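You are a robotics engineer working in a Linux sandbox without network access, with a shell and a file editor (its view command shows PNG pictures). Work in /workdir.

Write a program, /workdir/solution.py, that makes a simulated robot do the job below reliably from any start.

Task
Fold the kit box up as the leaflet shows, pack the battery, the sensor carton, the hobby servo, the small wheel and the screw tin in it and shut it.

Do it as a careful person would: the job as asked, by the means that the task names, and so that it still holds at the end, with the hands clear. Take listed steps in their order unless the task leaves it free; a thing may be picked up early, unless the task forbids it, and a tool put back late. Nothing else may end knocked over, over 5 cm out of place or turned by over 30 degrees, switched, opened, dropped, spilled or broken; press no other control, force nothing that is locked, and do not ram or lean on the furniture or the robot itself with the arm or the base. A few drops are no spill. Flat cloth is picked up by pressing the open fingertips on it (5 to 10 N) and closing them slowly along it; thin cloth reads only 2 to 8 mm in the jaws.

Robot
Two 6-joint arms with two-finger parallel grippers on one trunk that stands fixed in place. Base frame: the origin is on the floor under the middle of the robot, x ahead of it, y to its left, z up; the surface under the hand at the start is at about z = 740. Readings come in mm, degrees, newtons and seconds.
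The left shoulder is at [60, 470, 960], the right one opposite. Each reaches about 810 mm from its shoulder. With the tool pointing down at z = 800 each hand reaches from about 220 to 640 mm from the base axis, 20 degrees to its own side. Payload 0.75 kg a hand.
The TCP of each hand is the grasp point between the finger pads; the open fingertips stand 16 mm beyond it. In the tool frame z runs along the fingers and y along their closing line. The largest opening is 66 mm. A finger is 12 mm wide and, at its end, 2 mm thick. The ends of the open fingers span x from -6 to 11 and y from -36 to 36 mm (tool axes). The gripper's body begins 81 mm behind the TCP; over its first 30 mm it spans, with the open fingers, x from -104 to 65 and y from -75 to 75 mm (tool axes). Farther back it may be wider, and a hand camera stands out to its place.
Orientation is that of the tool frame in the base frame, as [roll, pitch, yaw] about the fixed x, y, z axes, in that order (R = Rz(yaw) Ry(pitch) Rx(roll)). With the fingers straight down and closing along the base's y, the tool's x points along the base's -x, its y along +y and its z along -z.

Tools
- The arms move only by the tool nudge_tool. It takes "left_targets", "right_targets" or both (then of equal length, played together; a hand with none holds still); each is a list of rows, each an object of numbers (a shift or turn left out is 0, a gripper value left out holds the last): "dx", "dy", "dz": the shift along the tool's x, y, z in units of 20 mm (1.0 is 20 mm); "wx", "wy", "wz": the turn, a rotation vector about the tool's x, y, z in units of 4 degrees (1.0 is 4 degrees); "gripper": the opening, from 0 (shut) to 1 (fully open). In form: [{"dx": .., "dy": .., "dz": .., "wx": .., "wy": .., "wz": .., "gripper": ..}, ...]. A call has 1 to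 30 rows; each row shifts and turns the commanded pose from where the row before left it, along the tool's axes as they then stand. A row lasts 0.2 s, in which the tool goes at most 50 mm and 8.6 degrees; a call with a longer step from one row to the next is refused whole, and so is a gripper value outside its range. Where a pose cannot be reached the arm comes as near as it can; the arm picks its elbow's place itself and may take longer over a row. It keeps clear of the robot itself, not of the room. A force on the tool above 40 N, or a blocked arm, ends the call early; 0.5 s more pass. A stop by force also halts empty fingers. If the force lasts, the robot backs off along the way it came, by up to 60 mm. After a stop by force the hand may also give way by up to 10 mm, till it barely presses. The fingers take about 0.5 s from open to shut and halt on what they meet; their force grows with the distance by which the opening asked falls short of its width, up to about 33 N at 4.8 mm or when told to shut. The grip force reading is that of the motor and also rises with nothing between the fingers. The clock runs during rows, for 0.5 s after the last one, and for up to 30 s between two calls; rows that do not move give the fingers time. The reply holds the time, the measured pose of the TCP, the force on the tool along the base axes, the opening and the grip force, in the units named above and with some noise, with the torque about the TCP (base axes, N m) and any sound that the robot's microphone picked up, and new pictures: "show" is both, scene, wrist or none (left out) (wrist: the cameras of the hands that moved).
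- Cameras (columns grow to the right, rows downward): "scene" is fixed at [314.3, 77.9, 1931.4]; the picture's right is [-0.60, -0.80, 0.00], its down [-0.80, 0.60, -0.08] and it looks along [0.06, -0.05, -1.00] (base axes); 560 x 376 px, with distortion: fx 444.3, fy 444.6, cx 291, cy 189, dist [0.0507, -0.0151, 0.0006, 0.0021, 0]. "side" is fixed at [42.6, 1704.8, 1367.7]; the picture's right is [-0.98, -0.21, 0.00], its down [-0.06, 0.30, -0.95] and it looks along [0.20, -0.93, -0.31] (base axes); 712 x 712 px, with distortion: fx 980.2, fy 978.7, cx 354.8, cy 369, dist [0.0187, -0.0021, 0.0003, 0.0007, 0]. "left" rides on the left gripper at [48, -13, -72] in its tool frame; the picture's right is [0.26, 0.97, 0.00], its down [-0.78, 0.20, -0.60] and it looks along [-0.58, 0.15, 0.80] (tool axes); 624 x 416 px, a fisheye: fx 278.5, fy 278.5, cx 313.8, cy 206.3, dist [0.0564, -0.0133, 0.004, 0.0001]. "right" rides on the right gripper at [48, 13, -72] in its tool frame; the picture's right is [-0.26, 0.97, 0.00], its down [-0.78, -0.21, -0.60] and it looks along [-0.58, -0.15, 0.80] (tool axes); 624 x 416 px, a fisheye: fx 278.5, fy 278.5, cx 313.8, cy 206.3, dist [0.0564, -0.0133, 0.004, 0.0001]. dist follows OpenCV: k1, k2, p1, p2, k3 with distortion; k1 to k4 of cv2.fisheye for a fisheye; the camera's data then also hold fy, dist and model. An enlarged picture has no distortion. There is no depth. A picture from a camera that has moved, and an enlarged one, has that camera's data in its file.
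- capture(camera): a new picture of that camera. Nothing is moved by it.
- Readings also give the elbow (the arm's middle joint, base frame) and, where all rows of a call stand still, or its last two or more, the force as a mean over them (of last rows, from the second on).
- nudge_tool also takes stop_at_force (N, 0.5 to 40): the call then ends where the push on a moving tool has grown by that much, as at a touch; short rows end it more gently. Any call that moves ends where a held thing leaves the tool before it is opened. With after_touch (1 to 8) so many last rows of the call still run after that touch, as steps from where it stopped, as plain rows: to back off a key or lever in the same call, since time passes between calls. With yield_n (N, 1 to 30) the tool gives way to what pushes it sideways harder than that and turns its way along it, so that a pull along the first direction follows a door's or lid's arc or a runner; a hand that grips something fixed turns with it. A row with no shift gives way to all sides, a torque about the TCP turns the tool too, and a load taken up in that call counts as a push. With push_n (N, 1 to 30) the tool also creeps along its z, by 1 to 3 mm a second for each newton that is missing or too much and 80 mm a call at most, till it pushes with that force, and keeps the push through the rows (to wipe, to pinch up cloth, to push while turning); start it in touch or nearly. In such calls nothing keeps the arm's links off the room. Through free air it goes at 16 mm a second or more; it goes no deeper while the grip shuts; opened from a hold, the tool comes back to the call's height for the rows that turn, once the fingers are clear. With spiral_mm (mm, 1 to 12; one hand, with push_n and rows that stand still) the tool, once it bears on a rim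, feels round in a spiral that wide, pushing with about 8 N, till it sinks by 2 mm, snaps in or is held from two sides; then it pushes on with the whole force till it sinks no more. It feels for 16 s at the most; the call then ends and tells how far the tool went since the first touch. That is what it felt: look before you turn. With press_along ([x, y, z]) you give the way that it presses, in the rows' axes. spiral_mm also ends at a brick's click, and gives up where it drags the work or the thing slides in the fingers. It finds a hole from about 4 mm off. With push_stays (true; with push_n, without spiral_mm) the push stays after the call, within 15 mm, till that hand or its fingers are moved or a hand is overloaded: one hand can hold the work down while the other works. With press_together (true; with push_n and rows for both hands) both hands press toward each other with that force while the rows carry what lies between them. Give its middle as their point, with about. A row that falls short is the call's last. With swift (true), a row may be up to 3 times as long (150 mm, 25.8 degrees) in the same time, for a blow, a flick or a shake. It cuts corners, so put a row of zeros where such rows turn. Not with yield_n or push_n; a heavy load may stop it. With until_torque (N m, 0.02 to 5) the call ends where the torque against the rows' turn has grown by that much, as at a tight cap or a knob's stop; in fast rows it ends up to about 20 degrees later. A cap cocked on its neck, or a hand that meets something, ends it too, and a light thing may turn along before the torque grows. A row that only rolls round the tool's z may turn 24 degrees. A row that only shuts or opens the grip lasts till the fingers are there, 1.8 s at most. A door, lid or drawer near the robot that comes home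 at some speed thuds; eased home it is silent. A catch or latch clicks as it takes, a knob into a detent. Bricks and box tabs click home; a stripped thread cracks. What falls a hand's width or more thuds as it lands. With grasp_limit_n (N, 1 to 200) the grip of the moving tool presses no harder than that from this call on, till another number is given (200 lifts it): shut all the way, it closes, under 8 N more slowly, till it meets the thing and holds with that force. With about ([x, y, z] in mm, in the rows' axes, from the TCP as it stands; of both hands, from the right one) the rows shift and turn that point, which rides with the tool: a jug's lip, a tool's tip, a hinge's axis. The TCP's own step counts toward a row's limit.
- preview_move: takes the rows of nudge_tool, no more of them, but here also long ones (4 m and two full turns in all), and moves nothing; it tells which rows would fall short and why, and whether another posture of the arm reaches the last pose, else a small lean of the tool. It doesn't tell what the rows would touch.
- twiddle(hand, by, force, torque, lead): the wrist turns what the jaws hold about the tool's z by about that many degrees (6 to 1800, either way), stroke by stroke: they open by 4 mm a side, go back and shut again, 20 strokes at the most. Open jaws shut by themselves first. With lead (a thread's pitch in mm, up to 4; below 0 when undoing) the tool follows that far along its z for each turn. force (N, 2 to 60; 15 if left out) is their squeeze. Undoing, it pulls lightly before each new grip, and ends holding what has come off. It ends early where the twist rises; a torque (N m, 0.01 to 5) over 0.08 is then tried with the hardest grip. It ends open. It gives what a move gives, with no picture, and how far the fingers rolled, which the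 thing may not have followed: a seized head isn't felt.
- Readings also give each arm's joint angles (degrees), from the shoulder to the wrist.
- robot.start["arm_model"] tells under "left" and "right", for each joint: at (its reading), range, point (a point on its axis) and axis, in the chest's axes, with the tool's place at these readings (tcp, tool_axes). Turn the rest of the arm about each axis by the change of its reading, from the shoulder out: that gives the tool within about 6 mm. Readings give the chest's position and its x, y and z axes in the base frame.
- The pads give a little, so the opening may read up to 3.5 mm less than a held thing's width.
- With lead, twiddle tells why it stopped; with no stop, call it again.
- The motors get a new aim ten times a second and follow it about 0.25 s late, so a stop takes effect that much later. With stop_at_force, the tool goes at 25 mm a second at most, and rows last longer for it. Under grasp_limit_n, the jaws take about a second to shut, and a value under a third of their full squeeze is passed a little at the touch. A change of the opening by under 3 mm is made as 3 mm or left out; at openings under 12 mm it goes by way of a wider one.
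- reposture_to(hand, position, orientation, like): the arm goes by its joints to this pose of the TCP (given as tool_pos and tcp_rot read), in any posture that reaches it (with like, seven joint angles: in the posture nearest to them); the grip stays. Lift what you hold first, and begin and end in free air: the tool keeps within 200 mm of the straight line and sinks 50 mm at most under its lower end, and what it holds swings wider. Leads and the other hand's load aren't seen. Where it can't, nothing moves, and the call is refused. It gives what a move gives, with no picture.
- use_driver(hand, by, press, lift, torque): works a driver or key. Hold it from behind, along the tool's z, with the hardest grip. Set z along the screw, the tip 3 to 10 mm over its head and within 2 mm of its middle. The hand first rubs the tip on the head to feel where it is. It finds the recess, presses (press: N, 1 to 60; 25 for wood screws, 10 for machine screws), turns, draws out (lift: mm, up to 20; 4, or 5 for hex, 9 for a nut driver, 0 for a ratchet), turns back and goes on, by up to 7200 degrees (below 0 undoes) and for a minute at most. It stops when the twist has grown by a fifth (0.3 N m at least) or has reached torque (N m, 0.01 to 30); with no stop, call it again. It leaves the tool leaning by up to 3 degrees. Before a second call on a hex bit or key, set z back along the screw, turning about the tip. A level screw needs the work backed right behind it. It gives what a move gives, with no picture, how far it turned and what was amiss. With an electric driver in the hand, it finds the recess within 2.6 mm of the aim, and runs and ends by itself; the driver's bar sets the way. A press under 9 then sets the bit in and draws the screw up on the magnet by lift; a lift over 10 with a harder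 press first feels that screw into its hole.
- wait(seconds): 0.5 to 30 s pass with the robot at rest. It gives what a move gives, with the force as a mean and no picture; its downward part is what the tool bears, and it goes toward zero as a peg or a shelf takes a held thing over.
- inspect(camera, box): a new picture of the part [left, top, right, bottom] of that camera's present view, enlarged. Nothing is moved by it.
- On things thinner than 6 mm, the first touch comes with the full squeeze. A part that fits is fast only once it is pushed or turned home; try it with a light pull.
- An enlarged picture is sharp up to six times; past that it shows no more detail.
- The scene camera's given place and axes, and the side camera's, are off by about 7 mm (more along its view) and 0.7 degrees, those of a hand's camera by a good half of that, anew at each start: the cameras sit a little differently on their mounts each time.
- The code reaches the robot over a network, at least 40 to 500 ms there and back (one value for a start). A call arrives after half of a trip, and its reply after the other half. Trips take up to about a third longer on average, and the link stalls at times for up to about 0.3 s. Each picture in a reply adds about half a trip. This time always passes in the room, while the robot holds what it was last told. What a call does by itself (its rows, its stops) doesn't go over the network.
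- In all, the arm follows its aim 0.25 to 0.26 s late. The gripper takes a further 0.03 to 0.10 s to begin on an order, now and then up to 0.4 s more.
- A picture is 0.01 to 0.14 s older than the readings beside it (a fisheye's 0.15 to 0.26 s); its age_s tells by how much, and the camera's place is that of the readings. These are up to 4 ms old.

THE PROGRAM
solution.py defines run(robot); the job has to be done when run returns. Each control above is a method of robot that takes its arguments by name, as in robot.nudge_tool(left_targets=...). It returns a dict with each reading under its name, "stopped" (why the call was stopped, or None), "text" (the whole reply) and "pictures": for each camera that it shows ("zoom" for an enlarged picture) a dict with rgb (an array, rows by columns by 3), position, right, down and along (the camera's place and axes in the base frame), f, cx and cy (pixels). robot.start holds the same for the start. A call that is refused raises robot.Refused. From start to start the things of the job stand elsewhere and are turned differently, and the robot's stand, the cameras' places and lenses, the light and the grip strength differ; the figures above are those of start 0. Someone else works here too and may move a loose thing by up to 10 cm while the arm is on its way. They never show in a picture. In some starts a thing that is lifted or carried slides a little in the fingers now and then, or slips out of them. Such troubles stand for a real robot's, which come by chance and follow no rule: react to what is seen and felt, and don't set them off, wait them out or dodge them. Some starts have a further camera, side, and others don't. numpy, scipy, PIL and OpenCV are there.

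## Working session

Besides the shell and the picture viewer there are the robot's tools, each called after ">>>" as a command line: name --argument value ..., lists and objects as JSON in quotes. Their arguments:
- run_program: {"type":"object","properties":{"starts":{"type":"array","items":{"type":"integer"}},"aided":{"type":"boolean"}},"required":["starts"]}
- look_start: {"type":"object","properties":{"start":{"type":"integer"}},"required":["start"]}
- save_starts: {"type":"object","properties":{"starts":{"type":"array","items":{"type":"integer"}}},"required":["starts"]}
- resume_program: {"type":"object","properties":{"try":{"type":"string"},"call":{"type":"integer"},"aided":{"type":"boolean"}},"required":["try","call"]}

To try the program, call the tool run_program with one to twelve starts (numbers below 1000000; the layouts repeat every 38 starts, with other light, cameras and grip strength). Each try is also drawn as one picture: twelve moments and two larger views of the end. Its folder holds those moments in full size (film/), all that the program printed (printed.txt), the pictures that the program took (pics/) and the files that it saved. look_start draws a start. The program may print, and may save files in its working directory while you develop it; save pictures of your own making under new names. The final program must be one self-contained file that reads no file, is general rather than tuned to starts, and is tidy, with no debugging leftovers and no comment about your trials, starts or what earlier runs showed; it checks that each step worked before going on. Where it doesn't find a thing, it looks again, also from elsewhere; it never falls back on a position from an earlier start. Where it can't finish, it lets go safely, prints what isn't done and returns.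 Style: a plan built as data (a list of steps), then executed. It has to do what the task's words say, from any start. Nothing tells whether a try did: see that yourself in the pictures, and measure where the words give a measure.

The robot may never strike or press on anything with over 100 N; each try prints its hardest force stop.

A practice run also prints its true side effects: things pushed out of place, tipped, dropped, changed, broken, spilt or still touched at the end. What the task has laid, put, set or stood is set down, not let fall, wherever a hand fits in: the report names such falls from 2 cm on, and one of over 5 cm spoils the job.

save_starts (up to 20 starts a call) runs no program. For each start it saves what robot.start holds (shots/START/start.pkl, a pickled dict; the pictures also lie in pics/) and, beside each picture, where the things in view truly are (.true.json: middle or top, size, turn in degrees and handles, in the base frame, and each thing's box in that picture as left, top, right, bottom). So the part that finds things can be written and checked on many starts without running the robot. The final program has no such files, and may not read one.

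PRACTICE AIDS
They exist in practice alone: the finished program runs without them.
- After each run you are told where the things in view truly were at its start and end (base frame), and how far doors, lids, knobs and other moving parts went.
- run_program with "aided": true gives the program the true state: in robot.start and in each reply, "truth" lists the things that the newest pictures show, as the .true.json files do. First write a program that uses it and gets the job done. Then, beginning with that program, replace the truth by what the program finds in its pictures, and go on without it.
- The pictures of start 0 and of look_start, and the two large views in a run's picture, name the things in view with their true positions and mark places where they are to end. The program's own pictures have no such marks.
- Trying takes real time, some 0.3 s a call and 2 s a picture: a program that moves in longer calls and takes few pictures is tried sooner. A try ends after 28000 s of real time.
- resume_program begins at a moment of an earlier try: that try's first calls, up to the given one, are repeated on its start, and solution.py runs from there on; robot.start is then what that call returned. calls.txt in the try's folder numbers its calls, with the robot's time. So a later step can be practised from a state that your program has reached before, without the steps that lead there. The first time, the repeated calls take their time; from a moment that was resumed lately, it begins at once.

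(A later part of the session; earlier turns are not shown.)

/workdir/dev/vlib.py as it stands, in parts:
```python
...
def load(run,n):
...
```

```bash
cd /workdir; cat src/c_cam.py src/d_box.py
```

```text
# ---------------------------------------------------------------- pictures

class View:
    """One picture with its lens and its place; p and R may be replaced by better values."""

    def __init__(self, pic):
        self.p = np.array(pic['position'], float)
        self.R = nearest_rotation(np.column_stack([pic['right'], pic['down'], pic['along']]))
        self.f, self.c = vec(pic['f'], pic.get('fy', pic['f'])), vec(pic['cx'], pic['cy'])
        self.model, self.k = pic.get('model'), pic.get('dist')
        self.rgb = cv2.GaussianBlur(pic['rgb'].astype(np.float32), (0, 0), .7)
        self.size = vec(*pic['rgb'].shape[1::-1])
        red, blue = self.rgb[..., 0], self.rgb[..., 2]
        self.red, self.blueness = red.copy(), (blue - red) / (blue + red + 20)
        dark = (self.rgb.max(2) < .18 * np.percentile(red, 97)) & (blue < 1.25 * red + 4)
        dark = cv2.morphologyEx(dark.astype(np.float32), cv2.MORPH_OPEN, np.ones((9, 9)))
        self.hidden = cv2.dilate(dark, np.ones((11, 11)))
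        self.void = self.board = self.bare = None
        self.arm = None
        self.table_hue, self.table_level = self.table_colour()

    def table_colour(self):
        """Hue and brightness of the blue table, as logarithms."""
        xs, ys = np.meshgrid(np.arange(250, 700, 12.), np.arange(-560, 560, 12.))
        P = np.c_[xs.ravel(), ys.ravel(), np.full(xs.size, TABLE)]
        uv = self.project(P)
        log = np.log(self.sample(self.rgb, uv)[self.inside(uv) & (unit(P - self.p) @ self.R[:, 2] > .3)] + 6)
        if len(log) < 20:
            return vec(-.23, .27), 4.
        blue = log[:, 2] - log[:, 0]
        log = log[blue >= np.percentile(blue, 92) - .2]
        return np.median(log[:, ::2] - log[:, 1:2], 0), np.median(log[:, 1])

    def lens(self, Q):
        """Pixels of points given in the camera's axes."""
        k = self.k
        if self.model == 'fisheye':
            r = np.hypot(Q[..., 0], Q[..., 1]) + 1e-9
            t = np.arctan2(r, Q[..., 2])
            m = Q[..., :2] * (t * np.polyval([k[3], k[2], k[1], k[0], 1], t * t) / r)[..., None]
        else:
            m = Q[..., :2] / np.maximum(Q[..., 2:], 1e-6)
            if self.model:
                x, y = m[..., 0], m[..., 1]
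                r2 = np.minimum(x * x + y * y, 2)
                g = np.polyval([k[4], k[1], k[0], 1], r2)
                m = np.stack([x * g + 2 * k[2] * x * y + k[3] * (r2 + 2 * x * x),
                              y * g + 2 * k[3] * x * y + k[2] * (r2 + 2 * y * y)], -1)
        return m * self.f + self.c

    def project(self, P):
        return self.lens((P - self.p) @ self.R)

    def rays(self, uv):
        uv = np.array(uv, float).reshape(-1, 2)
        m = (uv - self.c) / self.f
        if self.model == 'fisheye':
            d, k = np.linalg.norm(m, axis=1) + 1e-9, self.k
            t = d
            for _ in range(8):
                t = d / np.polyval([k[3], k[2], k[1], k[0], 1], t * t)
            return np.c_[m * (np.sin(t) / d)[:, None], np.cos(t)] @ self.R.T
        Q = np.c_[m, np.ones(len(m))]
        for _ in range(6):
            Q[:, :2] += (uv - self.lens(Q)) / self.f
        return unit(Q) @ self.R.T

    def on_level(self, uv, z):
        d = self.rays(uv)
        return self.p + d * ((z - self.p[2]) / np.minimum(d[:, 2], -1e-3))[:, None]

    def inside(self, uv, rim=3):
        return np.all((uv > rim) & (uv < self.size - 1 - rim), axis=-1)

    def sample(self, image, uv):
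        flat = uv.reshape(len(uv), -1, 2).astype(np.float32)
        out = cv2.remap(image, flat[..., 0], flat[..., 1], cv2.INTER_LINEAR, borderValue=0)
        return out.reshape(uv.shape[:-1] + image.shape[2:])

    def ride_on(self, arm, edge=-np.inf, stand=None):
        """Notes the arm's state and the camera's given place in the tool's axes; edge: the x of the table's edge."""
        tcp, R = arm.reading
        self.arm, self.q, self.width = arm, arm.q.copy(), arm.width
        self.seat = R.T @ (self.p - tcp) - TIP, R.T @ self.R
        self.place()
        self.note_ground(edge, stand)
        return self

    def note_ground(self, edge, stand):
        """Where the room beyond the table's edge, the white leaflet or the bare table lies behind the card."""
        columns, rows = (np.arange(3.5, n, 8) for n in self.size)
        x, y, _ = self.on_level(lattice(columns, rows), TABLE).T
        self.void, on_table = (cv2.resize(np.float32(where).reshape(len(columns), -1).T, self.hidden.shape[::-1])
                               for where in (x < edge, (x > edge) & (x < 850) & (np.abs(y) < 560)))
        self.hidden *= self.void < .1
        self.hide_fingers()
        self.board = np.zeros_like(self.void)
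        if stand is not None:
            rim = np.vstack([np.linspace(stand[i], stand[j], 20) for i, j in ((0, 1), (1, 3), (3, 2), (2, 0))])
            rim = rim[unit(rim - self.p) @ self.R[:, 2] > -.5]
            if len(rim) > 2:
                cv2.fillPoly(self.board, [np.int32(self.project(rim))], 1)
        blue = self.blueness / (self.table_hue[1] - self.table_hue[0])
        self.bare = np.float32(np.clip(10 * blue - 1.8, self.board - 1, 1) * (1 - self.hidden) * on_table)

    def hide_fingers(self):
        p, R = self.in_tool(self.arm.mount)
        for side in (1, -1):
            rings = [lattice((-7 - .35 * h, 7 + .3 * h), side * (self.width / 2 + vec(-1, 4 + .42 * h)), (-h,))
                     for h in (-2, 15, 30, 42, 52, 60, 68)]
            pixels = self.lens((np.array(rings) - p) @ R).astype(np.int32)
            for pair in zip(pixels, pixels[1:]):
                cv2.fillConvexPoly(self.hidden, cv2.convexHull(np.vstack(pair)), 1)

    def in_tool(self, mount):
        D = rot(mount[3:])
        return D @ self.seat[0] + mount[:3], D @ self.seat[1]

    def place(self):
        (p, R), (cp, cR) = self.arm.fk(self.q), self.in_tool(self.arm.mount)
        self.p, self.R = p + R @ cp, R @ cR

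    def across(self, P, along, outward):
        """Pixels of edge points and the picture's direction across the edge, pointing outward."""
        u = self.project(P)
        t = self.project(P + along * .5) - u
        n = unit(np.c_[t[:, 1], -t[:, 0]])
        return u, n * np.sign(((self.project(P + outward * .5) - u) * n).sum(1))[:, None]


def card_edges(view, u, n, reach):
    """Looks across each edge point for the step from white card to blue table."""
    s = np.arange(-reach - 4, reach + 4.1, .5)
    uv = u[:, None] + s[None, :, None] * n[:, None]
    red, blue = view.sample(view.red, uv), view.sample(view.blueness, uv)
    i, k = np.arange(8, len(s) - 8), np.arange(len(u))
    before, step, after = (red[:, i - 2 + d] - red[:, i + 2 + d] for d in (-1, 0, 1))
    good = ((np.maximum(blue[:, i + 5], blue[:, i + 8]) > blue[:, i - 6] + .1) & (red[:, i - 6] > 50)
            & (step > .12 * red[:, i - 6]) & (step >= before) & (step >= after))
    score = np.where(good, np.log(np.maximum(step, 1)) - np.abs(s[i]) / reach, -9)
    j = score.argmax(1)
    a, b, c = before[k, j], step[k, j], after[k, j]
    off = s[i[j]] + .25 * (c - a) / np.maximum(2 * b - a - c, 1e-3)
    return (score[k, j] > -9) & view.inside(u), u + off[:, None] * n


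def finger_lines(width):
    """Points, directions and inner points of the fingers' silhouette near their tips (from TIP)."""
    P, T, inner = [], [], []
    for s in (1, -1):
        near, far, back = (vec(x, s * (width / 2 + e), 16.88) for x, e in ((8.2, .12), (-1.54, .12), (8.2, 2.55)))
        for a, b, parts in ((near, far, np.linspace(.2, .8, 5)),
                            (far, far + 40 * vec(-.35, s * .09, -1), np.linspace(.08, 1, 10)),
                            (back, back + 30 * vec(.21, s * .42, -1), np.linspace(.1, 1, 10))):
            for t in parts:
                P.append(a + t * (b - a))
                T.append(unit(b - a))
                inner.append(vec(0, s * (width / 2 + 3), 0))
    return np.array(P) - TIP, np.array(T), np.array(inner) - TIP


def fit_mount(views):
    """How a hand's camera sits on its mount, from the outline of the open fingers."""
    def pixels(view, mount, P):
        p, R = view.in_tool(mount)
        return view.lens((P - p) @ R)

    mount = np.zeros(6)
    for reach in (25, 25, 15, 8, 4, 3):
        found = []
        for view in views:
            P, T, inner = finger_lines(view.width)
            u = pixels(view, mount, P)
            t = pixels(view, mount, P + T) - u
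            n = unit(np.c_[t[:, 1], -t[:, 0]])
            n *= np.sign(((u - pixels(view, mount, inner)) * n).sum(1))[:, None]
            s = np.arange(-reach - 3, reach + 3.1, .5)
            light = view.sample(view.rgb, u[:, None] + s[None, :, None] * n[:, None]).max(2)
            i, k, root = np.arange(6, len(s) - 6), np.arange(len(u)), np.sqrt(light)
            step = np.where(light[:, i - 5] < 90, root[:, i + 2] - root[:, i - 2], 0)
            j = step.argmax(1)
            slope = np.stack([light[k, i[j] + d + 1] - light[k, i[j] + d - 1] for d in range(-4, 5)], 1).clip(0)
            off = s[i[j]] + .5 * (slope @ np.arange(-4, 5)) / (slope.sum(1) + 1e-6)
            good = step[k, j] > 1.5
            found.append((view, P[good], (u + off[:, None] * n)[good], n[good]))

        def misses(m):
            edge = [((pixels(v, m, P) - u) * n).sum(1) / max(.4, reach / 6) for v, P, u, n in found]
            return np.r_[np.concatenate(edge) / np.sqrt(len(views)), m[:3] / 6, m[3:] / .4]

        mount = least_squares(misses, mount, loss='soft_l1', f_scale=.5).x
    return mount


# ---------------------------------------------------------------- the kit box
# Box axes: origin on the table under the floor's middle, y toward the lid, z up.

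CARD = 2.8
SIDE, END, EAR, WALL = 91.6, 96.6, 93.2, 53.0
ROLL, LID_END, WING = 156.3, 332.4, 87.0


def mirrored(half):
    return np.array(list(half) + [(-x, y) for x, y in half[::-1]], float)


def make_panels():
    """name: (parent, point on the crease, direction away from it, outline when flat)."""
    panels = {
        'floor': (None, None, None, mirrored([(SIDE, -END), (SIDE, END)])),
        'front': ('floor', (0, -END), (0, -1), mirrored([(92.3, -END - WALL), (92.3, -101.7), (90.8, -END)])),
        'top': ('front', (0, -END - WALL), (0, -1), mirrored([(87.9, -ROLL), (88.3, -END - WALL)])),
        'inner': ('top', (0, -ROLL), (0, -1), mirrored(
            [(33, -206.4), (35.7, -209.4), (65.7, -209.4), (68.5, -206.4), (84.9, -206.4), (87.9, -ROLL)])),
        'back': ('floor', (0, END), (0, 1), mirrored([(90.8, END), (90.8, END + WALL)])),
        'lid': ('back', (0, END + WALL), (0, 1), mirrored([(WING, END + WALL), (WING, LID_END)])),
        'flap': ('lid', (0, LID_END), (0, 1), mirrored([(81.6, LID_END), (69.7, 375.8)]))}
    ear = np.array([(94.5, EAR), (141.6, EAR), (141.6, 132), (131.5, 152.4), (94.5, 152.4)])
    wall = np.array([(SIDE, -EAR), (143.3, -EAR), (143.3, EAR), (SIDE, EAR)])
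    wing = np.array([(WING, 155.8), (95, 157.6), (103, 162.8), (113, 173.4), (122.3, 187.5), (131, 204.8),
                     (131.4, 307.4), (WING, 325)])
    for s in (1, -1):
        panels['side', s] = 'floor', (s * SIDE, 0), (s, 0), (wall * (s, 1))[::s]
        panels['front ear', s] = ('side', s), (0, -EAR), (0, -1), (ear * (s, -1))[::-s]
        panels['back ear', s] = ('side', s), (0, EAR), (0, 1), (ear * (s, 1))[::s]
        panels['wing', s] = 'lid', (s * WING, 0), (s, 0), (wing * (s, 1))[::s]
    return panels


PANELS = make_panels()
SLOTS = [np.array([(x - 18.5, -92), (x - 18.5, -87.2), (x + 18.5, -87.2), (x + 18.5, -92)]) for x in (50.1, -50.1)]


def in_outline(outline, xy):
    """Which of the points lie inside a polygon."""
    a, b = outline[:, None], np.roll(outline, -1, 0)[:, None]
    spans = (a[..., 1] > xy[:, 1]) != (b[..., 1] > xy[:, 1])
    at = a[..., 0] + (xy[:, 1] - a[..., 1]) * (b[..., 0] - a[..., 0]) / (b[..., 1] - a[..., 1] + 1e-9)
    return (spans & (xy[:, 0] < at)).sum(0) % 2 == 1


def edge_points(outline, step=5.0):
    """Points along an outline with their outward directions."""
    P, N = [], []
    for a, b in zip(outline, np.roll(outline, -1, 0)):
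        length = np.linalg.norm(b - a)
        if length > 9:
            t = (b - a) / length
            for s in np.linspace(3, length - 3, max(1, int(length / step))):
                P.append(a + s * t)
                N.append((t[1], -t[0]))
    return np.array(P), np.array(N)


def blank_rim():
    """Points on the upper rim of the flat blank where the table shows beside it."""
    P, N = map(np.vstack, zip(*[edge_points(o) for o in [p[3] for p in PANELS.values()] + SLOTS]))
    free = ~np.any([in_outline(p[3], P + 4 * N) for p in PANELS.values()], 0)
    free |= np.any([in_outline(o, P + N) for o in SLOTS], 0)
    return np.c_[P, np.full(len(P), CARD)][free], np.c_[N, np.zeros(len(N))][free]


RIM, RIM_OUT = blank_rim()


class Box:
    """Where the box lies and how far each crease is folded."""

    def __init__(self, x, y, yaw):
        self.at = vec(x, y, yaw)
        self.fold = {name: 0.0 for name in PANELS}
        self.loose = []                        # creases that are being worked on, and may stand at any angle

    @property
    def R(self):
        return rot(Z * self.at[2])

    @property
    def origin(self):
        return vec(self.at[0], self.at[1], TABLE)

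    def point(self, *p):
        return np.asarray(p[0] if len(p) == 1 else p, float) @ self.R.T + self.origin

    def local(self, P):
        return (P - self.origin) @ self.R

    def moved(self, at):
        other = Box(*at)
        other.fold, other.loose = dict(self.fold), self.loose
        return other

    def folded(self, fold):
        other = self.moved(self.at)
        other.fold.update(fold)
        return other

    def outlines(self):
        """Each panel's corners as they now stand, in box axes."""
        return [np.c_[panel[3], np.full(len(panel[3]), CARD / 2)] @ R.T + t
                for panel, (R, t) in zip(PANELS.values(), self.frames().values())]

    def frames(self):
        """For each panel the turn and shift from its flat place to its folded one, in box axes."""
        out = {}
        for name, (parent, crease, away, _) in PANELS.items():
            if parent is None:
                out[name] = np.eye(3), np.zeros(3)
                continue
            R, t = out[parent]
            D, pivot = rot(vec(away[1], -away[0], 0) * self.fold[name]), vec(*crease, CARD / 2)
            out[name] = R @ D, R @ (pivot - D @ pivot) + t
        return out


def find_box(view, box, yaws, within=np.inf, cell=4.0):
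    """Puts the box where its shape best matches what is white in a picture from above; returns the match (0 to 1).

    Within a distance of its last place, all that is not table counts as card, since walls lie in shade."""
    xs, ys = np.arange(-150, 1000, cell), np.arange(-700, 700, cell)
    grid = np.stack(np.broadcast_arrays(xs[:, None], ys[None], TABLE + CARD), -1)
    uv = view.project(grid)
    rgb, blue = view.sample(view.rgb, uv), view.sample(view.blueness, uv)
    on_top = (grid[..., 0] > 230) & (grid[..., 0] < 700) & (np.abs(grid[..., 1]) < 550) & (rgb.max(2) > 25)
    split = np.mean(np.percentile(blue[on_top], [12, 75]))
    table = (blue > split) & (rgb[..., 2] > rgb[..., 1])
    near = cv2.blur(rgb[..., 2] * table, (61, 61)) / (cv2.blur(table.astype(np.float32), (61, 61)) + 1e-3)
    white = ~table & (rgb.min(2) > .6 * rgb.max(2)) & (rgb.max(2) > near)
    shown = np.float32(np.where(table, -1, white | np.isfinite(within)))
    half, best = int(330 / cell), (-np.inf,)
    allowed = np.linalg.norm(grid[half:-half, half:-half] - box.point(0, 83, 0), axis=-1) < within
    for yaw in yaws:
        R, shape = rot(Z * yaw)[:2, :2], np.zeros((2 * half + 1,) * 2, np.uint8)
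        for outline in box.outlines():
            corners = ((outline[:, :2] - (0, 83)) @ R.T / cell + half)[:, ::-1]
            cv2.fillPoly(shape, [np.round(corners * 16).astype(np.int32)], 1, shift=4)
        ring = cv2.dilate(shape, np.ones((9, 9), np.uint8)) - shape
        core = cv2.erode(shape, np.ones((9, 9), np.uint8))
        pattern = shape - .8 * core - ring.astype(np.float32)
        score = cv2.matchTemplate(shown, pattern.astype(np.float32), cv2.TM_CCORR) * allowed / np.abs(pattern).sum()
        i, j = np.unravel_index(score.argmax(), score.shape)
        if score[i, j] > best[0]:
            best = score[i, j], vec(xs[i + half], ys[j + half]) - R @ (0, 83), yaw
    box.at = vec(*best[1], best[2])
    return best[0]


class Sight:
    """A camera's place in box axes as found from edge points, and how sure it is."""

    def __init__(self, view, box, P, u, n):
        self.view, self.count = view, len(P)
        self.p, self.R = box.local(view.p), box.R.T @ view.R

        def edge(x):
            return ((view.lens((P - self.p - x[:3]) @ (rot(x[3:]) @ self.R)) - u) * n).sum(1)

        J = np.column_stack([edge(e * .01) - edge(e * 0) for e in np.eye(6)]) / .01
        doubt = np.linalg.inv(J.T @ J + 1e-3 * np.eye(6)) + np.diag([.7 ** 2] * 3 + [.2 ** 2] * 3)
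        self.weights = np.linalg.cholesky(np.linalg.inv(doubt)).T

    def miss(self, box):
        self.view.place()
        return np.r_[box.local(self.view.p) - self.p, rotvec(box.R.T @ self.view.R @ self.R.T)]


def fit_view(view, box, reaches, spread):
    """Moves a view until the flat blank's rim lies on the picture's; returns the edge points found."""
    P, N = box.point(RIM), RIM_OUT @ box.R.T
    p0, R0, x = view.p, view.R, np.zeros(6)
    pivot = p0 if view.arm is None else view.arm.fk(view.q)[0]

    def put(x):
        view.p, view.R = pivot + rot(x[3:]) @ (p0 - pivot) + x[:3], rot(x[3:]) @ R0

    def misses(x):
        put(x)
        edge = ((view.project(P[good]) - u[good]) * n[good]).sum(1)
        return np.r_[edge / max(.4, reach / 5), x[:3] / spread[0], x[3:] / spread[1]]

    for reach in reaches:
        guess, n = view.across(P, np.cross(N, Z), N)
        good, u = card_edges(view, guess, n, reach)
        x = least_squares(misses, x, loss='cauchy', x_scale=[1, 1, 1, .3, .3, .3]).x
        put(x)
    good &= np.abs(((view.project(P) - u) * n).sum(1)) < .8
    return Sight(view, box, RIM[good], u[good], n[good])


def calibrate(box, sights):
    """Fits the arms' joint offsets and the blank's place to what the hands' cameras saw of it."""
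    arms = list({sight.view.arm: None for sight in sights})
    at0, mounts = box.at.copy(), [arm.mount.copy() for arm in arms]
    each = np.r_[[1.2, 1.2, 1.2, 2.5, 2.5, 2.5], [.1, .25, .5, .5], [1.5] * 3, [.7] * 3, [.3] * 3]
    spread = np.r_[30, 30, 2, np.tile(each, len(arms))]

    def misses(x):
        box.at = at0 + x[:3]
        for arm, mount, y in zip(arms, mounts, x[3:].reshape(-1, 19)):
            arm.offset, arm.droop, arm.shift, arm.mount = y[:6], np.r_[0, y[6:10], 0], y[10:13], mount + y[13:]
        return np.concatenate([x / spread] + [sight.weights @ sight.miss(box) for sight in sights])

    x = least_squares(misses, 0 * spread, x_scale=spread, method='lm', max_nfev=5 * len(spread)).x
    fit = least_squares(misses, x, x_scale=spread, loss='soft_l1', f_scale=2, max_nfev=20)
    return np.sqrt(np.mean(misses(fit.x)[len(fit.x):] ** 2))
```

```bash
cd /workdir; cat src/a_geom.py src/b_arm.py src/f_items.py
```

```text
import re
from functools import partial

import cv2
import numpy as np
from scipy.optimize import least_squares
from scipy.spatial import ConvexHull
from scipy.spatial.transform import Rotation

TABLE = 740.0
X, Y, Z = np.eye(3)


class Failed(Exception):
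    """A step did not work and could not be put right."""


def vec(*a):
    return np.array(a, float)


def unit(v):
    v = np.asarray(v, float)
    return v / (np.linalg.norm(v, axis=-1, keepdims=True) + 1e-12)


def rot(w):
    """Rotation matrix of a rotation vector in degrees."""
    return cv2.Rodrigues(np.radians(np.asarray(w, float)))[0]


def rotvec(R):
    return Rotation.from_matrix(R).as_rotvec(degrees=True)


def nearest_rotation(A):
    u, _, v = np.linalg.svd(np.asarray(A, float))
    return u @ v


def sind(a):
    return np.sin(np.radians(a))


def cosd(a):
    return np.cos(np.radians(a))


def wrap(a, period=360.0):
    return (a + period / 2) % period - period / 2


def lattice(*axes):
    """All points with these coordinates."""
    return np.stack(np.meshgrid(*axes, indexing='ij'), -1).reshape(-1, len(axes)).astype(float)


def aim(fingers, camera):
    """Tool axes with the fingers along one direction and the camera on the side of another."""
    z = unit(fingers)
    x = unit(camera - np.dot(camera, z) * z)
    return np.column_stack([x, np.cross(z, x), z])


# ---------------------------------------------------------------- the arms

JOINTS = [0, 1, 3, 4, 5, 6]
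TIP = vec(3.3, 0, 16.5)                        # middle of the shut fingertips, tool axes
OPENING = 66.0
LINK_KG = vec(.8, .35, .4, .12, .65)
SAG = vec(0, .155, .125, .5, .3, 0)            # degrees that a joint gives per N m of weight
BAND = vec(.08, .08, .25, .14, .2, .14)        # degrees that a joint trails its aim ...
BAND_LOAD = vec(0, .09, .055, 0, 0, 0)         # ... and more per N m that it bears
GIVE = vec(.78, .18, .23, .65, .3, 3.)         # degrees per N m of push
WRIST = vec(3.4, 0, 216.2)                     # from the wrist to the fingertips, tool axes
STRETCH = 592.0                                # the wrist's farthest easy distance from the shoulder
FINGER = np.vstack([lattice(np.linspace(-5 - .35 * h, 5 + .3 * h, 2 + h // 14),
                            np.linspace(0, 3 + .42 * h, 2 + h // 30), (-h,)) for h in (0, 15, 32, 50)])
PALM = np.vstack([lattice((-38, 28), range(-75, 76, 25), (-88, -120)), lattice((62,), (-26, 26), (-84, -114)),
                  lattice((-118, -90, -62), (-22, 22), (-108, -132, -156)),
                  lattice((-42, 30), (-30, 30), (-160, -200, -240))])
BERTH = 15.0                                   # what a hand keeps from the furniture where it has a choice


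def solid(corners):
    """The planes of the faces of the convex body between some corners and the table."""
    return ConvexHull(np.vstack([corners, corners * (1, 1, 0) + Z * (TABLE - 50)])).equations


def gap(solids, P):
    """About how far points lie outside some solids."""
    return np.min([np.full(P.shape[:-1], 1e3)] + [(P @ faces[:, :3].T + faces[:, 3]).max(-1) for faces in solids], 0)


def room(solids, p, R, opening):
    """How far a hand keeps from some solids."""
    finger = FINGER + Y * opening / 2
    return gap(solids, p + np.vstack([PALM, finger, finger * (1, -1, 1)]) @ R.T).min()


# the part of the robot's trunk that a hand may come near
BODY = solid(np.vstack([lattice((-300, x), (-700, 700), (z,)) for x, z in ((175, 836), (135, 935))]))


class Way:
    """A point of a path: fingertip place, tool axes, opening (mm) and push (N)."""

    def __init__(self, p, R, grip=None, push=(0, 0, 0), step=None, dwell=0):
        self.p, self.R, self.grip, self.push = np.array(p, float), R, grip, np.array(push, float)
        self.step, self.dwell = step, dwell


class Arm:
    """Kinematics of one arm, as the motors read it and as calibrated against the blank."""

    def __init__(self, name, start):
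        self.name = name
        self.side = 1 if name == 'left' else -1
        model = start['arm_model'][name]
        chest, axes = np.array(start['chest position']), np.array(start['chest axes']).T
        self.home = np.array(model['at'])[JOINTS]
        self.limits = np.array(model['range'])[JOINTS]
        self.points = np.array(model['point'])[JOINTS] @ axes.T + chest
        self.axes = unit(np.array(model['axis'])[JOINTS] @ axes.T)
        self.tool = axes @ nearest_rotation(np.array(model['tool_axes']).T)
        self.tip0 = axes @ model['tcp'] + chest + self.tool @ TIP
        self.forget()
        self.read(start)
        self.aimed = self.q + self.lead(self.q, np.zeros(6))
        self.trend = np.zeros(6)
        self.push = np.zeros(3)
        self.grip = self.width
        self.goal = self.pose()
        self.furniture = [BODY]

    def forget(self):
        """Drops the calibration."""
        self.offset, self.droop, self.shift = np.zeros(6), np.zeros(6), np.zeros(3)
        self.mount, self.nudge = np.zeros(6), np.zeros(3)

    def chain(self, q):
        """Fingertip, tool axes, and a point and the direction of each joint's axis."""
        R, t, P, A = np.eye(3), np.zeros(3), np.empty((6, 3)), np.empty((6, 3))
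        for i in range(6):
            P[i], A[i] = R @ self.points[i] + t, R @ self.axes[i]
            D = rot(A[i] * (q[i] - self.home[i]))
            R, t = D @ R, D @ (t - P[i]) + P[i]
        return R @ self.tip0 + t, R @ self.tool, P, A

    def weight(self, q):
        """Torque of the arm's own weight on each joint, N m."""
        p, R, P, A = self.chain(q)
        mids = np.vstack([(P[1:5] + P[2:6]) / 2, p + R @ vec(-18, 0, -116)])
        borne = np.triu(np.ones((6, 5)), -1) * LINK_KG * 9.81e-3
        arm = (borne[:, :, None] * (mids[None] - P[:, None])).sum(1)
        return A[:, 1] * arm[:, 0] - A[:, 0] * arm[:, 1]

    def fk(self, q, true=True):
        if not true:
            return self.chain(q)[:2]
        p, R = self.chain(q + self.offset + self.droop * self.weight(q))[:2]
        return p + self.shift + self.nudge, R

    def ik(self, p, R, q, true=True):
        """Joint angles for a pose, found from q on; None if it is out of reach."""
        q = np.array(q, float)
        for _ in range(25):
            p0, R0 = self.fk(q, true)
            miss = np.r_[p - p0, np.radians(rotvec(R @ R0.T)) * 200]
            if np.abs(miss).max() < .03:
                return q
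            tip, _, P, A = self.chain(q)
            J = np.r_[np.cross(A, tip - P).T, A.T * 200]
            step = np.degrees(J.T @ np.linalg.solve(J @ J.T + np.eye(6), miss))
            q += step * min(1, 25 / np.abs(step).max())
        return None

    def lead(self, q, trend, push=np.zeros(3)):
        """How far the aim must lie beyond q to make up for weight, friction and a push."""
        load = self.weight(q)
        tip, _, P, A = self.chain(q)
        torque = np.cross(A, tip - P) @ push / 1000
        return -SAG * load + (BAND + BAND_LOAD * np.abs(load)) * trend + GIVE * torque

    def read(self, reply):
        R = Rotation.from_euler('xyz', reply[self.name + '_tcp_rot'], degrees=True).as_matrix()
        self.reading = np.array(reply[self.name + '_tool_pos'], float), R
        q = np.array(reply[self.name + '_joint angles'])[JOINTS]
        fine = self.ik(self.reading[0] + R @ TIP, R, q, true=False)
        self.q = fine if fine is not None and np.abs(fine - q).max() < 1.5 else q
        self.width = reply[self.name + '_gripper_width']
        self.force = np.array(reply.get(self.name + '_mean force', reply[self.name + '_force']), float)

    def pose(self):
        return self.fk(self.q)

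    def tip(self):
        return self.pose()[0]

    def stations(self, ways, step, berth=-3.):
        """Cuts a path into rows: joint angles, opening and push for each."""
        (p0, R0), q, grip, push = self.pose(), self.q, self.grip, self.push
        out, berth = [], min(berth, room(self.furniture, p0, R0, OPENING) - 3)
        for way in ways:
            turn = rotvec(way.R @ R0.T)
            stride = way.step or step
            n = int(np.ceil(max(np.linalg.norm(way.p - p0) / stride,
                                np.linalg.norm(turn) / min(6.5, stride * .6), 1e-3)))
            grip = grip if way.grip is None else way.grip
            for t in np.arange(1, n + 1) / n:
                p, R = p0 + t * (way.p - p0), rot(turn * t) @ R0
                if room(self.furniture, p, R, grip) < berth:
                    raise Failed('the %s hand has no room on its way to %s' % (self.name, np.round(way.p)))
                nxt = self.ik(p, R, q)
                if nxt is None or not self.allowed(nxt) or np.abs(nxt - q).max() > 30:
                    raise Failed('the %s arm cannot reach %s' % (self.name, np.round(way.p)))
                q = nxt
                out.append((q, grip, push + t * (way.push - push)))
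            out += [out[-1]] * way.dwell
            p0, R0, push = way.p, way.R, way.push
        return out

    def fits(self, ways, berth=-3.):
        try:
            return bool(self.stations(ways, 25, berth))
        except Failed:
            return False

    def easy(self, p, R):
        """Whether a pose is well within reach."""
        wrist = p - R @ WRIST - self.points[1]
        far = np.linalg.norm(wrist)
        return far < STRETCH and np.degrees(np.arccos(wrist[2] / far) - np.arccos(far / 606)) < 75

    def eased(self, way):
        """The way itself, or with the hand leaning: toward the shoulder if it is far, off the trunk if it is near."""
        axis = Y if way.p[0] < 330 and self.easy(way.p, way.R) else np.cross(Z, self.inward(way.p))
        for angle in range(0, 50, 3):
            R = rot(axis * angle) @ way.R
            if self.easy(way.p, R) and room([BODY], way.p, R, way.grip or 0) > 12:
                break
        return Way(way.p, R, way.grip, way.push, way.step, way.dwell)

    def inward(self, p):
        """The level direction from a place to the shoulder."""
        return unit(vec(*self.points[1, :2] - p[:2], 0))

    def span(self, p):
        return np.linalg.norm(p[..., :2] - self.points[1, :2], axis=-1)

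    def heading(self, p, R):
        """The compass angle of the hand's camera, counted on from the shoulder's side as the wrist turns."""
        inward = np.degrees(np.arctan2(*(p - self.points[1])[1::-1])) + 180
        return inward + wrap(np.degrees(np.arctan2(R[1, 0], R[0, 0])) - inward)

    def route(self, way, height):
        """Ways up, across at a height above the table and down to a way, as the wrist and the furniture allow."""
        p, R = self.pose()
        top = max(TABLE + height, min(p[2], way.p[2]))
        up = [Way(p + Z, R, step=.5)] if self.push.any() else []
        up += [self.eased(Way(vec(*p[:2], top), R))] if p[2] < top - 8 else []
        down = [self.eased(Way(vec(*way.p[:2], top), way.R, way.grip))] if way.p[2] < top - 8 else []
        ends, middle = [vec(min(x, 400), y, top) for x, y, _ in (p, way.p)], vec(*(p + way.p)[:2] / 2, top)
        turning, back = (self.eased(Way(a, aim(-Z, self.points[1] - a))) for a in (middle, np.mean(ends, 0)))
        leave, enter = self.eased(Way(ends[0], R)), self.eased(Way(ends[1], way.R, way.grip))
        for berth in (min(BERTH, room(self.furniture, way.p, way.R, OPENING) - 3), -3):
            for via in ([], [turning], [leave, enter], [leave, back, enter]):
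                if self.fits(up + via + down + [way], berth):
                    return up + via + down + [way]
        return up + down + [way]

    def allowed(self, q):
        return bool(np.all(q > self.limits[:, 0] + 3) and np.all(q < self.limits[:, 1] - 3))

    def row_to(self, aimed, grip):
        """The row that takes the commanded pose to these joint angles, or as far as a row goes."""
        (p0, R0), (p1, R1) = self.fk(self.aimed, False), self.fk(aimed, False)
        shift, turn = R0.T @ (p1 - R1 @ TIP - p0 + R0 @ TIP), rotvec(R0.T @ R1)
        over = max(np.linalg.norm(shift) / 49, np.linalg.norm(turn) / 8.4)
        if over > 1:
            return self.row_to(self.aimed + (aimed - self.aimed) * .95 / over, grip)
        self.aimed, self.grip = aimed, grip
        values = np.r_[shift / 20, turn / 4, np.clip(grip / OPENING, 0, 1)]
        return dict(zip(('dx', 'dy', 'dz', 'wx', 'wy', 'wz', 'gripper'), map(float, values)))


class Hands:
    """Moves the two arms along paths of their true fingertips."""

    def __init__(self, robot):
        self.robot = robot
        self.left, self.right = Arm('left', robot.start), Arm('right', robot.start)
        self.arms = self.left, self.right
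        self.reply, self.clicks = robot.start, 0

    def call(self, tool, **args):
        try:
            reply = getattr(self.robot, tool)(**args)
        except self.robot.Refused as refusal:
            raise Failed('the robot refused: %s' % refusal) from refusal
        if 'left_tool_pos' in reply:
            self.reply = reply
            self.clicks += str(reply.get('heard')).count('click')
            for arm in self.arms:
                arm.read(reply)
        return reply

    def play(self, tracks, laden=False, **options):
        """Plays lists of stations. Card that slips from the fingers ends a call, but not the path."""
        n, first = max(map(len, tracks.values())), 0
        while first < n:
            rows = {}
            for arm, track in tracks.items():
                rows[arm.name + '_targets'], last = [], arm.q if not first else track[min(first, len(track)) - 1][0]
                for i in range(first, min(n, first + 30)):
                    q, grip, arm.push = track[min(i, len(track) - 1)]
                    arm.trend, last = np.clip(arm.trend + (q - last) / .1, -1, 1), q
                    rows[arm.name + '_targets'].append(arm.row_to(q + arm.lead(q, arm.trend, arm.push), grip))
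            extra = {k: v for k, v in options.items() if k != 'show' or first + 30 >= n}
            reply = self.call('nudge_tool', **rows, **extra)
            stop = reply['stopped'] or any('out of reach' in key for key in reply) and 'a hand fell short of its way'
            if stop:
                for arm in tracks:
                    arm.trend, arm.push = np.zeros(6), np.zeros(3)
                    arm.aimed = arm.q + arm.lead(arm.q, arm.trend)
                slip = re.search(r'row (\d+).*left the tool', stop)
                if laden or not slip:
                    raise Failed(stop)
            first += max(1, int(slip[1]) - 1) if stop else 30

    def move(self, paths, step=35, brace=None, **options):
        """paths: for each arm a Way or a list of them; step: mm a row; brace: a hand that pushes against them."""
        paths = {arm: ways if isinstance(ways, list) else [ways] for arm, ways in paths.items()}
        tracks = {arm: arm.stations(ways, step) for arm, ways in paths.items()}
        if brace:
            track, = tracks.values()
            tracks[brace] = [(brace.q, brace.grip, vec(*-.6 * push[:2], brace.push[2])) for _, _, push in track]
        for arm, ways in paths.items():
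            arm.goal = ways[-1].p, ways[-1].R
        self.play(tracks, **options)

    def swing(self, arm, p, R, like):
        """Goes by the joints to a pose in the posture near 'like'; the commanded pose is then exactly known."""
        q = arm.ik(p, R, like)
        if q is None or not arm.allowed(q):
            raise Failed('the %s arm cannot reach %s' % (arm.name, np.round(p)))
        arm.trend, arm.push = np.sign(q - arm.q), np.zeros(3)
        aimed = q + arm.lead(q, arm.trend)
        tip, axes = arm.fk(aimed, False)
        self.call('reposture_to', hand=arm.name, position=list(map(float, tip - axes @ TIP)),
                  orientation=list(map(float, Rotation.from_matrix(axes).as_euler('xyz', degrees=True))),
                  like=list(map(float, np.insert(aimed, 2, 0))))
        arm.aimed, arm.goal = aimed, (np.array(p, float), R)



# ---------------------------------------------------------------- the things to pack

TOP = ((-150, -700), (900, 750))               # corners of the region in which things are looked for
THICK = 20.0                                   # how high the things stand
GRIP_HEIGHT = 4.5                              # of the fingertips over the table as they take a thing
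# log(red / green) and log(blue / green), less those of the table
HUES = {'table': (0, 0), 'grey': (.23, -.27), 'green': (-.5, -.68), 'red': (1.05, -.5), 'yellow': (.36, -1.05),
        'blue': (-.08, .33)}


class Plan:
    """A picture laid flat on a level, as maps of how much each cell has of each colour."""

    def __init__(self, view, low, high, cell, height):
        self.low, self.cell = vec(*low), cell
        xs, ys = (np.arange(a, b, cell) for a, b in zip(low, high))
        self.grid = np.stack(np.broadcast_arrays(xs[:, None], ys[None], TABLE + height), -1)
        uv = view.project(self.grid)
        seen = view.inside(uv) & (unit(self.grid - view.p) @ view.R[:, 2] > .3)
        log = np.log(view.sample(view.rgb, uv) + 6)
        hue = log[..., ::2] - log[..., 1:2] - view.table_hue
        near = np.exp(-np.linalg.norm(hue[..., None, :] - np.array(list(HUES.values())), axis=-1) / .06)
        self.maps = dict(zip(HUES, np.moveaxis(near / near.sum(-1, keepdims=True) * seen[..., None], -1, 0)))
        table, size = self.maps['table'], (int(160 / cell),) * 2
        level = (cv2.blur(log[..., 1] * table, size) + .01 * view.table_level) / (cv2.blur(table, size) + .01)
        bright = np.clip((log[..., 1] - level + .5) / .4, 0, 1)
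        self.maps['white'], self.maps['black'] = self.maps['grey'] * bright, self.maps['grey'] * (1 - bright)
        wide, close = (cv2.blur(log[..., 1], (1 + 2 * int(r / cell),) * 2) for r in (12, 2))
        ink = np.clip((wide - close) / .2, 0, 1)
        self.maps['ink'], self.maps['paper'] = self.maps['grey'] * ink, self.maps['grey'] * (1 - ink)
        self.maps['table'] = table * np.clip((log[..., 1] - level + 1.5) / .4, 0, 1)

    def of(self, colours):
        return sum(self.maps[c] for c in colours.split()).astype(np.float32)


class Item:
    """A thing to pack. The fingers close along its y.

    marks: what shows from above, as colours with discs (radius) or oblongs (x of the middle, half sizes)."""

    def __init__(self, name, size, width, slot, marks, period=180, grasp=0., sure=.5):
        self.name, self.width, self.marks, self.slot = name, width, marks, slot
        self.period, self.grasp, self.sure = period, grasp, sure
        self.corners = (lattice((-.5, .5), (-.5, .5), (0,)) * (*size, 0) if period
                        else np.array([rot(Z * a) @ X * size[0] / 2 for a in range(0, 360, 30)]))
        self.radius = np.linalg.norm(self.corners, axis=1).max()
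        self.opening = min(OPENING, width + 22)
        self.at, self.score = None, 0.
        self.on_card = self                    # how it looks when it lies on the box

    def grip_point(self):
        return vec(*self.at[:2], TABLE + GRIP_HEIGHT) + rot(Z * self.at[2]) @ X * self.grasp

    def top_point(self):
        return vec(*self.grip_point()[:2], TABLE + THICK)

    def top(self):
        return self.corners @ rot(Z * self.at[2]).T + (*self.at[:2], TABLE + THICK)

    def stencils(self, yaw, cell):
        """For each mark, the weight of each cell around the thing's middle."""
        s = np.arange(-int((self.radius + 8) / cell), int((self.radius + 8) / cell) + 1) * cell
        x, y = np.moveaxis(np.stack(np.meshgrid(s, s, indexing='ij'), -1) @ rot(Z * yaw)[:2, :2], -1, 0)
        taken = np.zeros(x.shape)
        for colours, shapes in self.marks:
            depth = np.max([r[0] - np.hypot(x, y) if len(r) == 1 else np.minimum(r[1] - abs(x - r[0]), r[2] - abs(y))
                            for r in shapes], 0)
            part = np.clip(depth / cell + .5, 0, 1) * (1 - taken)
            taken += part
            yield colours, (part / part.sum()).astype(np.float32)

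    def match(self, plan, yaws):
        """The best place and turn of the thing in a plan, and how well it fits there (0 to 1)."""
        best = (-1,)
        for yaw in yaws if self.period else [0.]:
            fits = [cv2.filter2D(plan.of(colours), -1, stencil, borderType=cv2.BORDER_CONSTANT)
                    for colours, stencil in self.stencils(yaw, plan.cell)]
            score = np.prod(np.maximum(fits, 1e-4), 0) ** (1 / len(fits))
            i = np.unravel_index(score.argmax(), score.shape)
            best = max(best, (score[i], *plan.grid[i][:2], yaw))
        return vec(*best[1:]), best[0]

    def find(self, view, low, high):
        """Looks for the thing between two corners, first coarsely."""
        at, _ = self.match(Plan(view, low, high, 3., 16), np.arange(0, self.period, 20.))
        plan = Plan(view, at[:2] - 60, at[:2] + 60, 1., 16)
        at, _ = self.match(plan, np.arange(0, self.period, 8.))
        return self.match(plan, at[2] + np.arange(-6, 7, 1.5))


def make_items():
    """Slots: away from the robot, toward its left, and whether the fingers close across the box."""
    ground = 'table white'
    battery = Item('battery', (70, 37), 36, (-30, 0, False),
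                   [('green white', [(0, 28, 12)]), ('green', [(0, 33.5, 17.5)]), (ground, [(0, 39, 23)])])
    carton = Item('sensor carton', (60, 44), 44, (36, 46, True),
                  [('red white', [(0, 26, 16)]), ('red', [(0, 30.5, 22.5)]), (ground, [(0, 36, 28)])])
    servo = Item('hobby servo', (44, 50), 40, (-37, 52, True),
                 [('blue white', [(-8, 11, 16)]), ('blue', [(-4, 18.5, 20.5), (6, 2, 27)]), (ground, [(-4, 24, 27)])],
                 period=360, grasp=-10)
    wheel = Item('small wheel', (54, 54), 54, (33, -44, True),
                 [('yellow', [(18.5,)]), ('black', [(27,)]), (ground, [(33,)])], period=0)
    tin = Item('screw tin', (48, 48), 47, (-36, -52, True),
               [('grey', [(15,)]), ('white', [(23.5,)]), ('table', [(30,)])], period=0, sure=.8)
    tin.on_card = Item('lettering', (48, 48), 47, None,
                       [('ink', [(0, 12, 3.5)]), ('paper', [(18, 3, 4), (-18, 3, 4)]), ('paper', [(20,)])], sure=.92)
    return [battery, carton, servo, wheel, tin]


def find_stand(view):
    """The corners of the leaflet's stand, a white board that leans back at 60 degrees; none if it does not show."""
    def board(up, across, yaw):
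        return np.c_[up * cosd(60), across, up * sind(60)] @ rot(Z * yaw).T

    def contrast(places, yaw, inset):
        rim = [np.r_[lattice((d,), np.linspace(-200, 200, 14)), lattice(np.linspace(20, 200, 7), (d - 210, 210 - d))]
               for d in (inset, -inset)]
        inner, outer = (view.project(places[:, None] + board(*points.T, yaw)) for points in rim)
        step = np.log((view.sample(view.red, inner) + 9) / (view.sample(view.red, outer) + 9))
        return (np.clip(step, -.1, .4) / .4 * view.inside(inner) * view.inside(outer)).mean(1)

    foot, yaw = vec(660, 50, TABLE), 0
    for cell, nx, ny, turns in ((14, 14, 25, np.arange(-28, 29, 4)), (3, 6, 6, np.arange(-5, 5.1, 1))):
        places = foot + cell * lattice(range(-nx, nx + 1), range(-ny, ny + 1), (0,))
        scores = np.array([contrast(places, yaw + turn, cell + 1) for turn in turns])
        i, j = np.unravel_index(scores.argmax(), scores.shape)
        foot, yaw = places[j], yaw + turns[i]
    corners = np.r_[board(*lattice((0, 306), (-210, 210)).T, yaw), lattice((195,), (-210, 210), (3,)) @ rot(Z * yaw).T]
    return foot + corners if scores.max() > .3 else None


def find_bin(yellow):
    """The upper corners of the parts bin, from the cells of TOP that show its yellow; none if it does not show."""
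    _, labels, stats, _ = cv2.connectedComponentsWithStats(np.uint8(yellow))
    if len(stats) < 2 or stats[1:, 4].max() < 25:
        return None
    cells = np.argwhere(labels == 1 + stats[1:, 4].argmax()) * 10. + TOP[0]
    return np.vstack([np.c_[cells, np.zeros(len(cells))] + d for d in lattice((-5, 100), (-5, 5), (TABLE + 128,))])
```

```bash
cd /workdir; cat dev/vlib.py | head -40; cat dev/mont.py; cat dev/build.sh; cat dev/x22.py; python3 - <<'E'
import pickle, numpy as np, cv2
rows=[]
for s in (216,1030):
    L,truth=pickle.load(open(f'runs/096_start{s}/lk.pkl','rb'))
    print([(a,b) for a,b,*_ in L])
    ims=[cv2.resize(p['rgb'],(468,312)) for a,b,p,*_ in L]
    n=len(ims)
    rows.append(np.hstack(ims[:3])); rows.append(np.hstack(ims[3:6]))
cv2.imwrite('tmp/a.png',np.vstack(rows)[...,::-1])
E
```

```text
# offline helpers: saved views with the truth
import sys, pickle, glob, json, os, time, re, numpy as np, cv2
sys.path.insert(0,'/workdir/dev')
for f in sorted(glob.glob(os.environ.get('SRC','/workdir/src')+'/[a-f]_*.py')): exec(open(f).read())
np.set_printoptions(precision=1, suppress=True, linewidth=200)
from PIL import Image
from mont import mont
NAMES = {'front': 'front wall', 'top': 'wall top', 'inner': 'inner wall', 'back': 'back wall', 'lid': 'lid', 'flap': 'lid flap'}
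for _s, _w in ((1, 'right'), (-1, 'left')):
    NAMES.update({('side', _s): _w + ' side', ('front ear', _s): _w + ' front ear', ('back ear', _s): _w + ' back ear', ('wing', _s): _w + ' lid wing'})
def name(c):
    if c[0] in 'RL': return ({'s':'side','fe':'front ear','be':'back ear','w':'wing'}[c[1:]], 1 if c[0]=='R' else -1)
    return c
class A: mount=np.zeros(6)
EDGE={3:275,8:275,16:275,19:275,22:275,26:275,29:285,35:275,27:340}
import functools
@functools.cache
def jobdict(run): return pickle.load(open(max(glob.glob(f'/workdir/runs/{run}/ck_*.pkl'),key=os.path.getmtime),'rb'))[3]
def load(run,n):
    b, views, _, T, fresh = pickle.load(open(f'/workdir/runs/{run}/v{n:03d}.pkl','rb'))
    box=Box(0,0,0); box.__dict__.update(b[1]); d,rgb=views[0]; d=d[1]; rgb=cv2.imdecode(rgb,1)
    pic=dict(position=d['p'],right=d['R'][:,0],down=d['R'][:,1],along=d['R'][:,2],f=d['f'][0],fy=d['f'][1],cx=d['c'][0],cy=d['c'][1],model=d['model'],dist=d['k'],rgb=rgb)
    v=View(pic); v.rgb=rgb.astype(np.float32); v.red=v.rgb[...,0].copy(); v.arm=A; v.seat=d['seat']; v.width=d['width']
    J=jobdict(run); v.note_ground(J['edge'],J['stand'])
    v.place=lambda v=v,p=v.p,R=v.R: v.__dict__.update(p=p,R=R)
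    true={c:T['kit box '+n]['now'] for c,n in NAMES.items() if 'kit box '+n in fresh}
    return box,v,T,true
def looks(run):
    for l in open(f'/workdir/runs/{run}/out.txt'):
        m=re.match(r'([\d,]+)  look . \[(.*?)\].*share \S+ (s-?\d+)?(.*?)\|',l)
        if m: yield [int(n) for n in m[1].split(',')],np.array(m[2].split(),float),bool(m[3]),[name(c) for c in re.findall(r'(\w+)=-?\d+\(',m[4])]
def runs(*pats): return sorted(os.path.basename(d) for p in pats for d in glob.glob('/workdir/runs/'+p) if os.path.exists(d+'/out.txt'))
def overlay(view,box,k=1.5):
    im=cv2.resize((255*(view.rgb/255)**.7).astype('u1'),None,fx=k,fy=k); rims=visible_rims(view,box)
    if rims:
        good,e=colour_edges(view,*rims[2:5],2.5)
        for p,q,g in zip(rims[2],e,good): cv2.circle(im,tuple(int(c) for c in np.round((p*k+(k-1)/2)*4)),7,(0,255,0) if g and np.linalg.norm(p-q)<2 else (255,0,0),-1,cv2.LINE_AA,2)
    return Image.fromarray(im)
import sys,glob,os
from PIL import Image, ImageDraw
def mont(files,out,cols=3,w=560,labels=None):
    ims=[f if not isinstance(f,str) else Image.open(f).convert('RGB') for f in files]
    ims=[i.resize((w,int(i.height*w/i.width)),Image.LANCZOS) for i in ims]
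    h=max(i.height for i in ims); rows=(len(ims)+cols-1)//cols
    W=Image.new('RGB',(w*cols,h*rows))
    d=ImageDraw.Draw(W)
    for j,i in enumerate(ims):
        W.paste(i,(w*(j%cols),h*(j//cols)))
        t=labels[j] if labels else (os.path.basename(files[j]) if isinstance(files[j],str) else str(j))
        d.text((w*(j%cols)+3,h*(j//cols)+2),t,fill=(255,255,0))
    W.save(out)
if __name__=='__main__':
    cols=int(sys.argv[1]); w=int(sys.argv[2]); mont(sys.argv[3:],'/workdir/tmp/a.png',cols,w)
#!/bin/bash
# usage: build.sh [RESUME ck path or -] [LAST step] [extra files]   (dev build);  build.sh final
cd /workdir
if [ "$1" = final ]; then cat src/[a-h]_*.py > solution.py
else r=${1:--}; { cat src/[a-h]_*.py dev/harness.py "${@:3}"; [ "$r" = - ] && echo "RESUME = None" || echo "RESUME = '$r'"; echo "LAST = ${2:-99}"; } > solution.py; fi
python3 -m py_compile solution.py

def run(robot):
    job = Job(Spy(robot)); out = []
    for arm in job.hands.arms:
        job.lookout = None
        for a in job.hands.arms: job.hands.swing(a, vec(150, a.side * 230, 1030), aim(-Z, -Y * a.side), a.home)
        for x, y, z, t, turn in ((270, 120, 1130, 0, 0), (250, 120, 1120, -8, 0), (300, 130, 1120, -8, -15), (300, 130, 1120, -8, 15)):
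            try:
                v = job.view(arm, Way(vec(x, arm.side * y, z), aim(vec(sind(t), 0, -cosd(t)), rot(Z * turn * arm.side) @ -X)))
                out.append((arm.name, (x, y, z, t, turn), job.hands.reply['pictures'][arm.name], v.p, v.R, v.hidden.astype('u1')))
            except Failed as e: print(e)
    pickle.dump((out, job.hands.robot.truth), open('lk.pkl', 'wb'))
[('left', (270, 120, 1130, 0, 0)), ('left', (250, 120, 1120, -8, 0)), ('left', (300, 130, 1120, -8, -15)), ('left', (300, 130, 1120, -8, 15)), ('right', (270, 120, 1130, 0, 0)), ('right', (250, 120, 1120, -8, 0)), ('right', (300, 130, 1120, -8, -15)), ('right', (300, 130, 1120, -8, 15))]
[('left', (270, 120, 1130, 0, 0)), ('left', (250, 120, 1120, -8, 0)), ('left', (300, 130, 1120, -8, -15)), ('left', (300, 130, 1120, -8, 15)), ('right', (270, 120, 1130, 0, 0)), ('right', (250, 120, 1120, -8, 0)), ('right', (300, 130, 1120, -8, -15)), ('right', (300, 130, 1120, -8, 15))]
```

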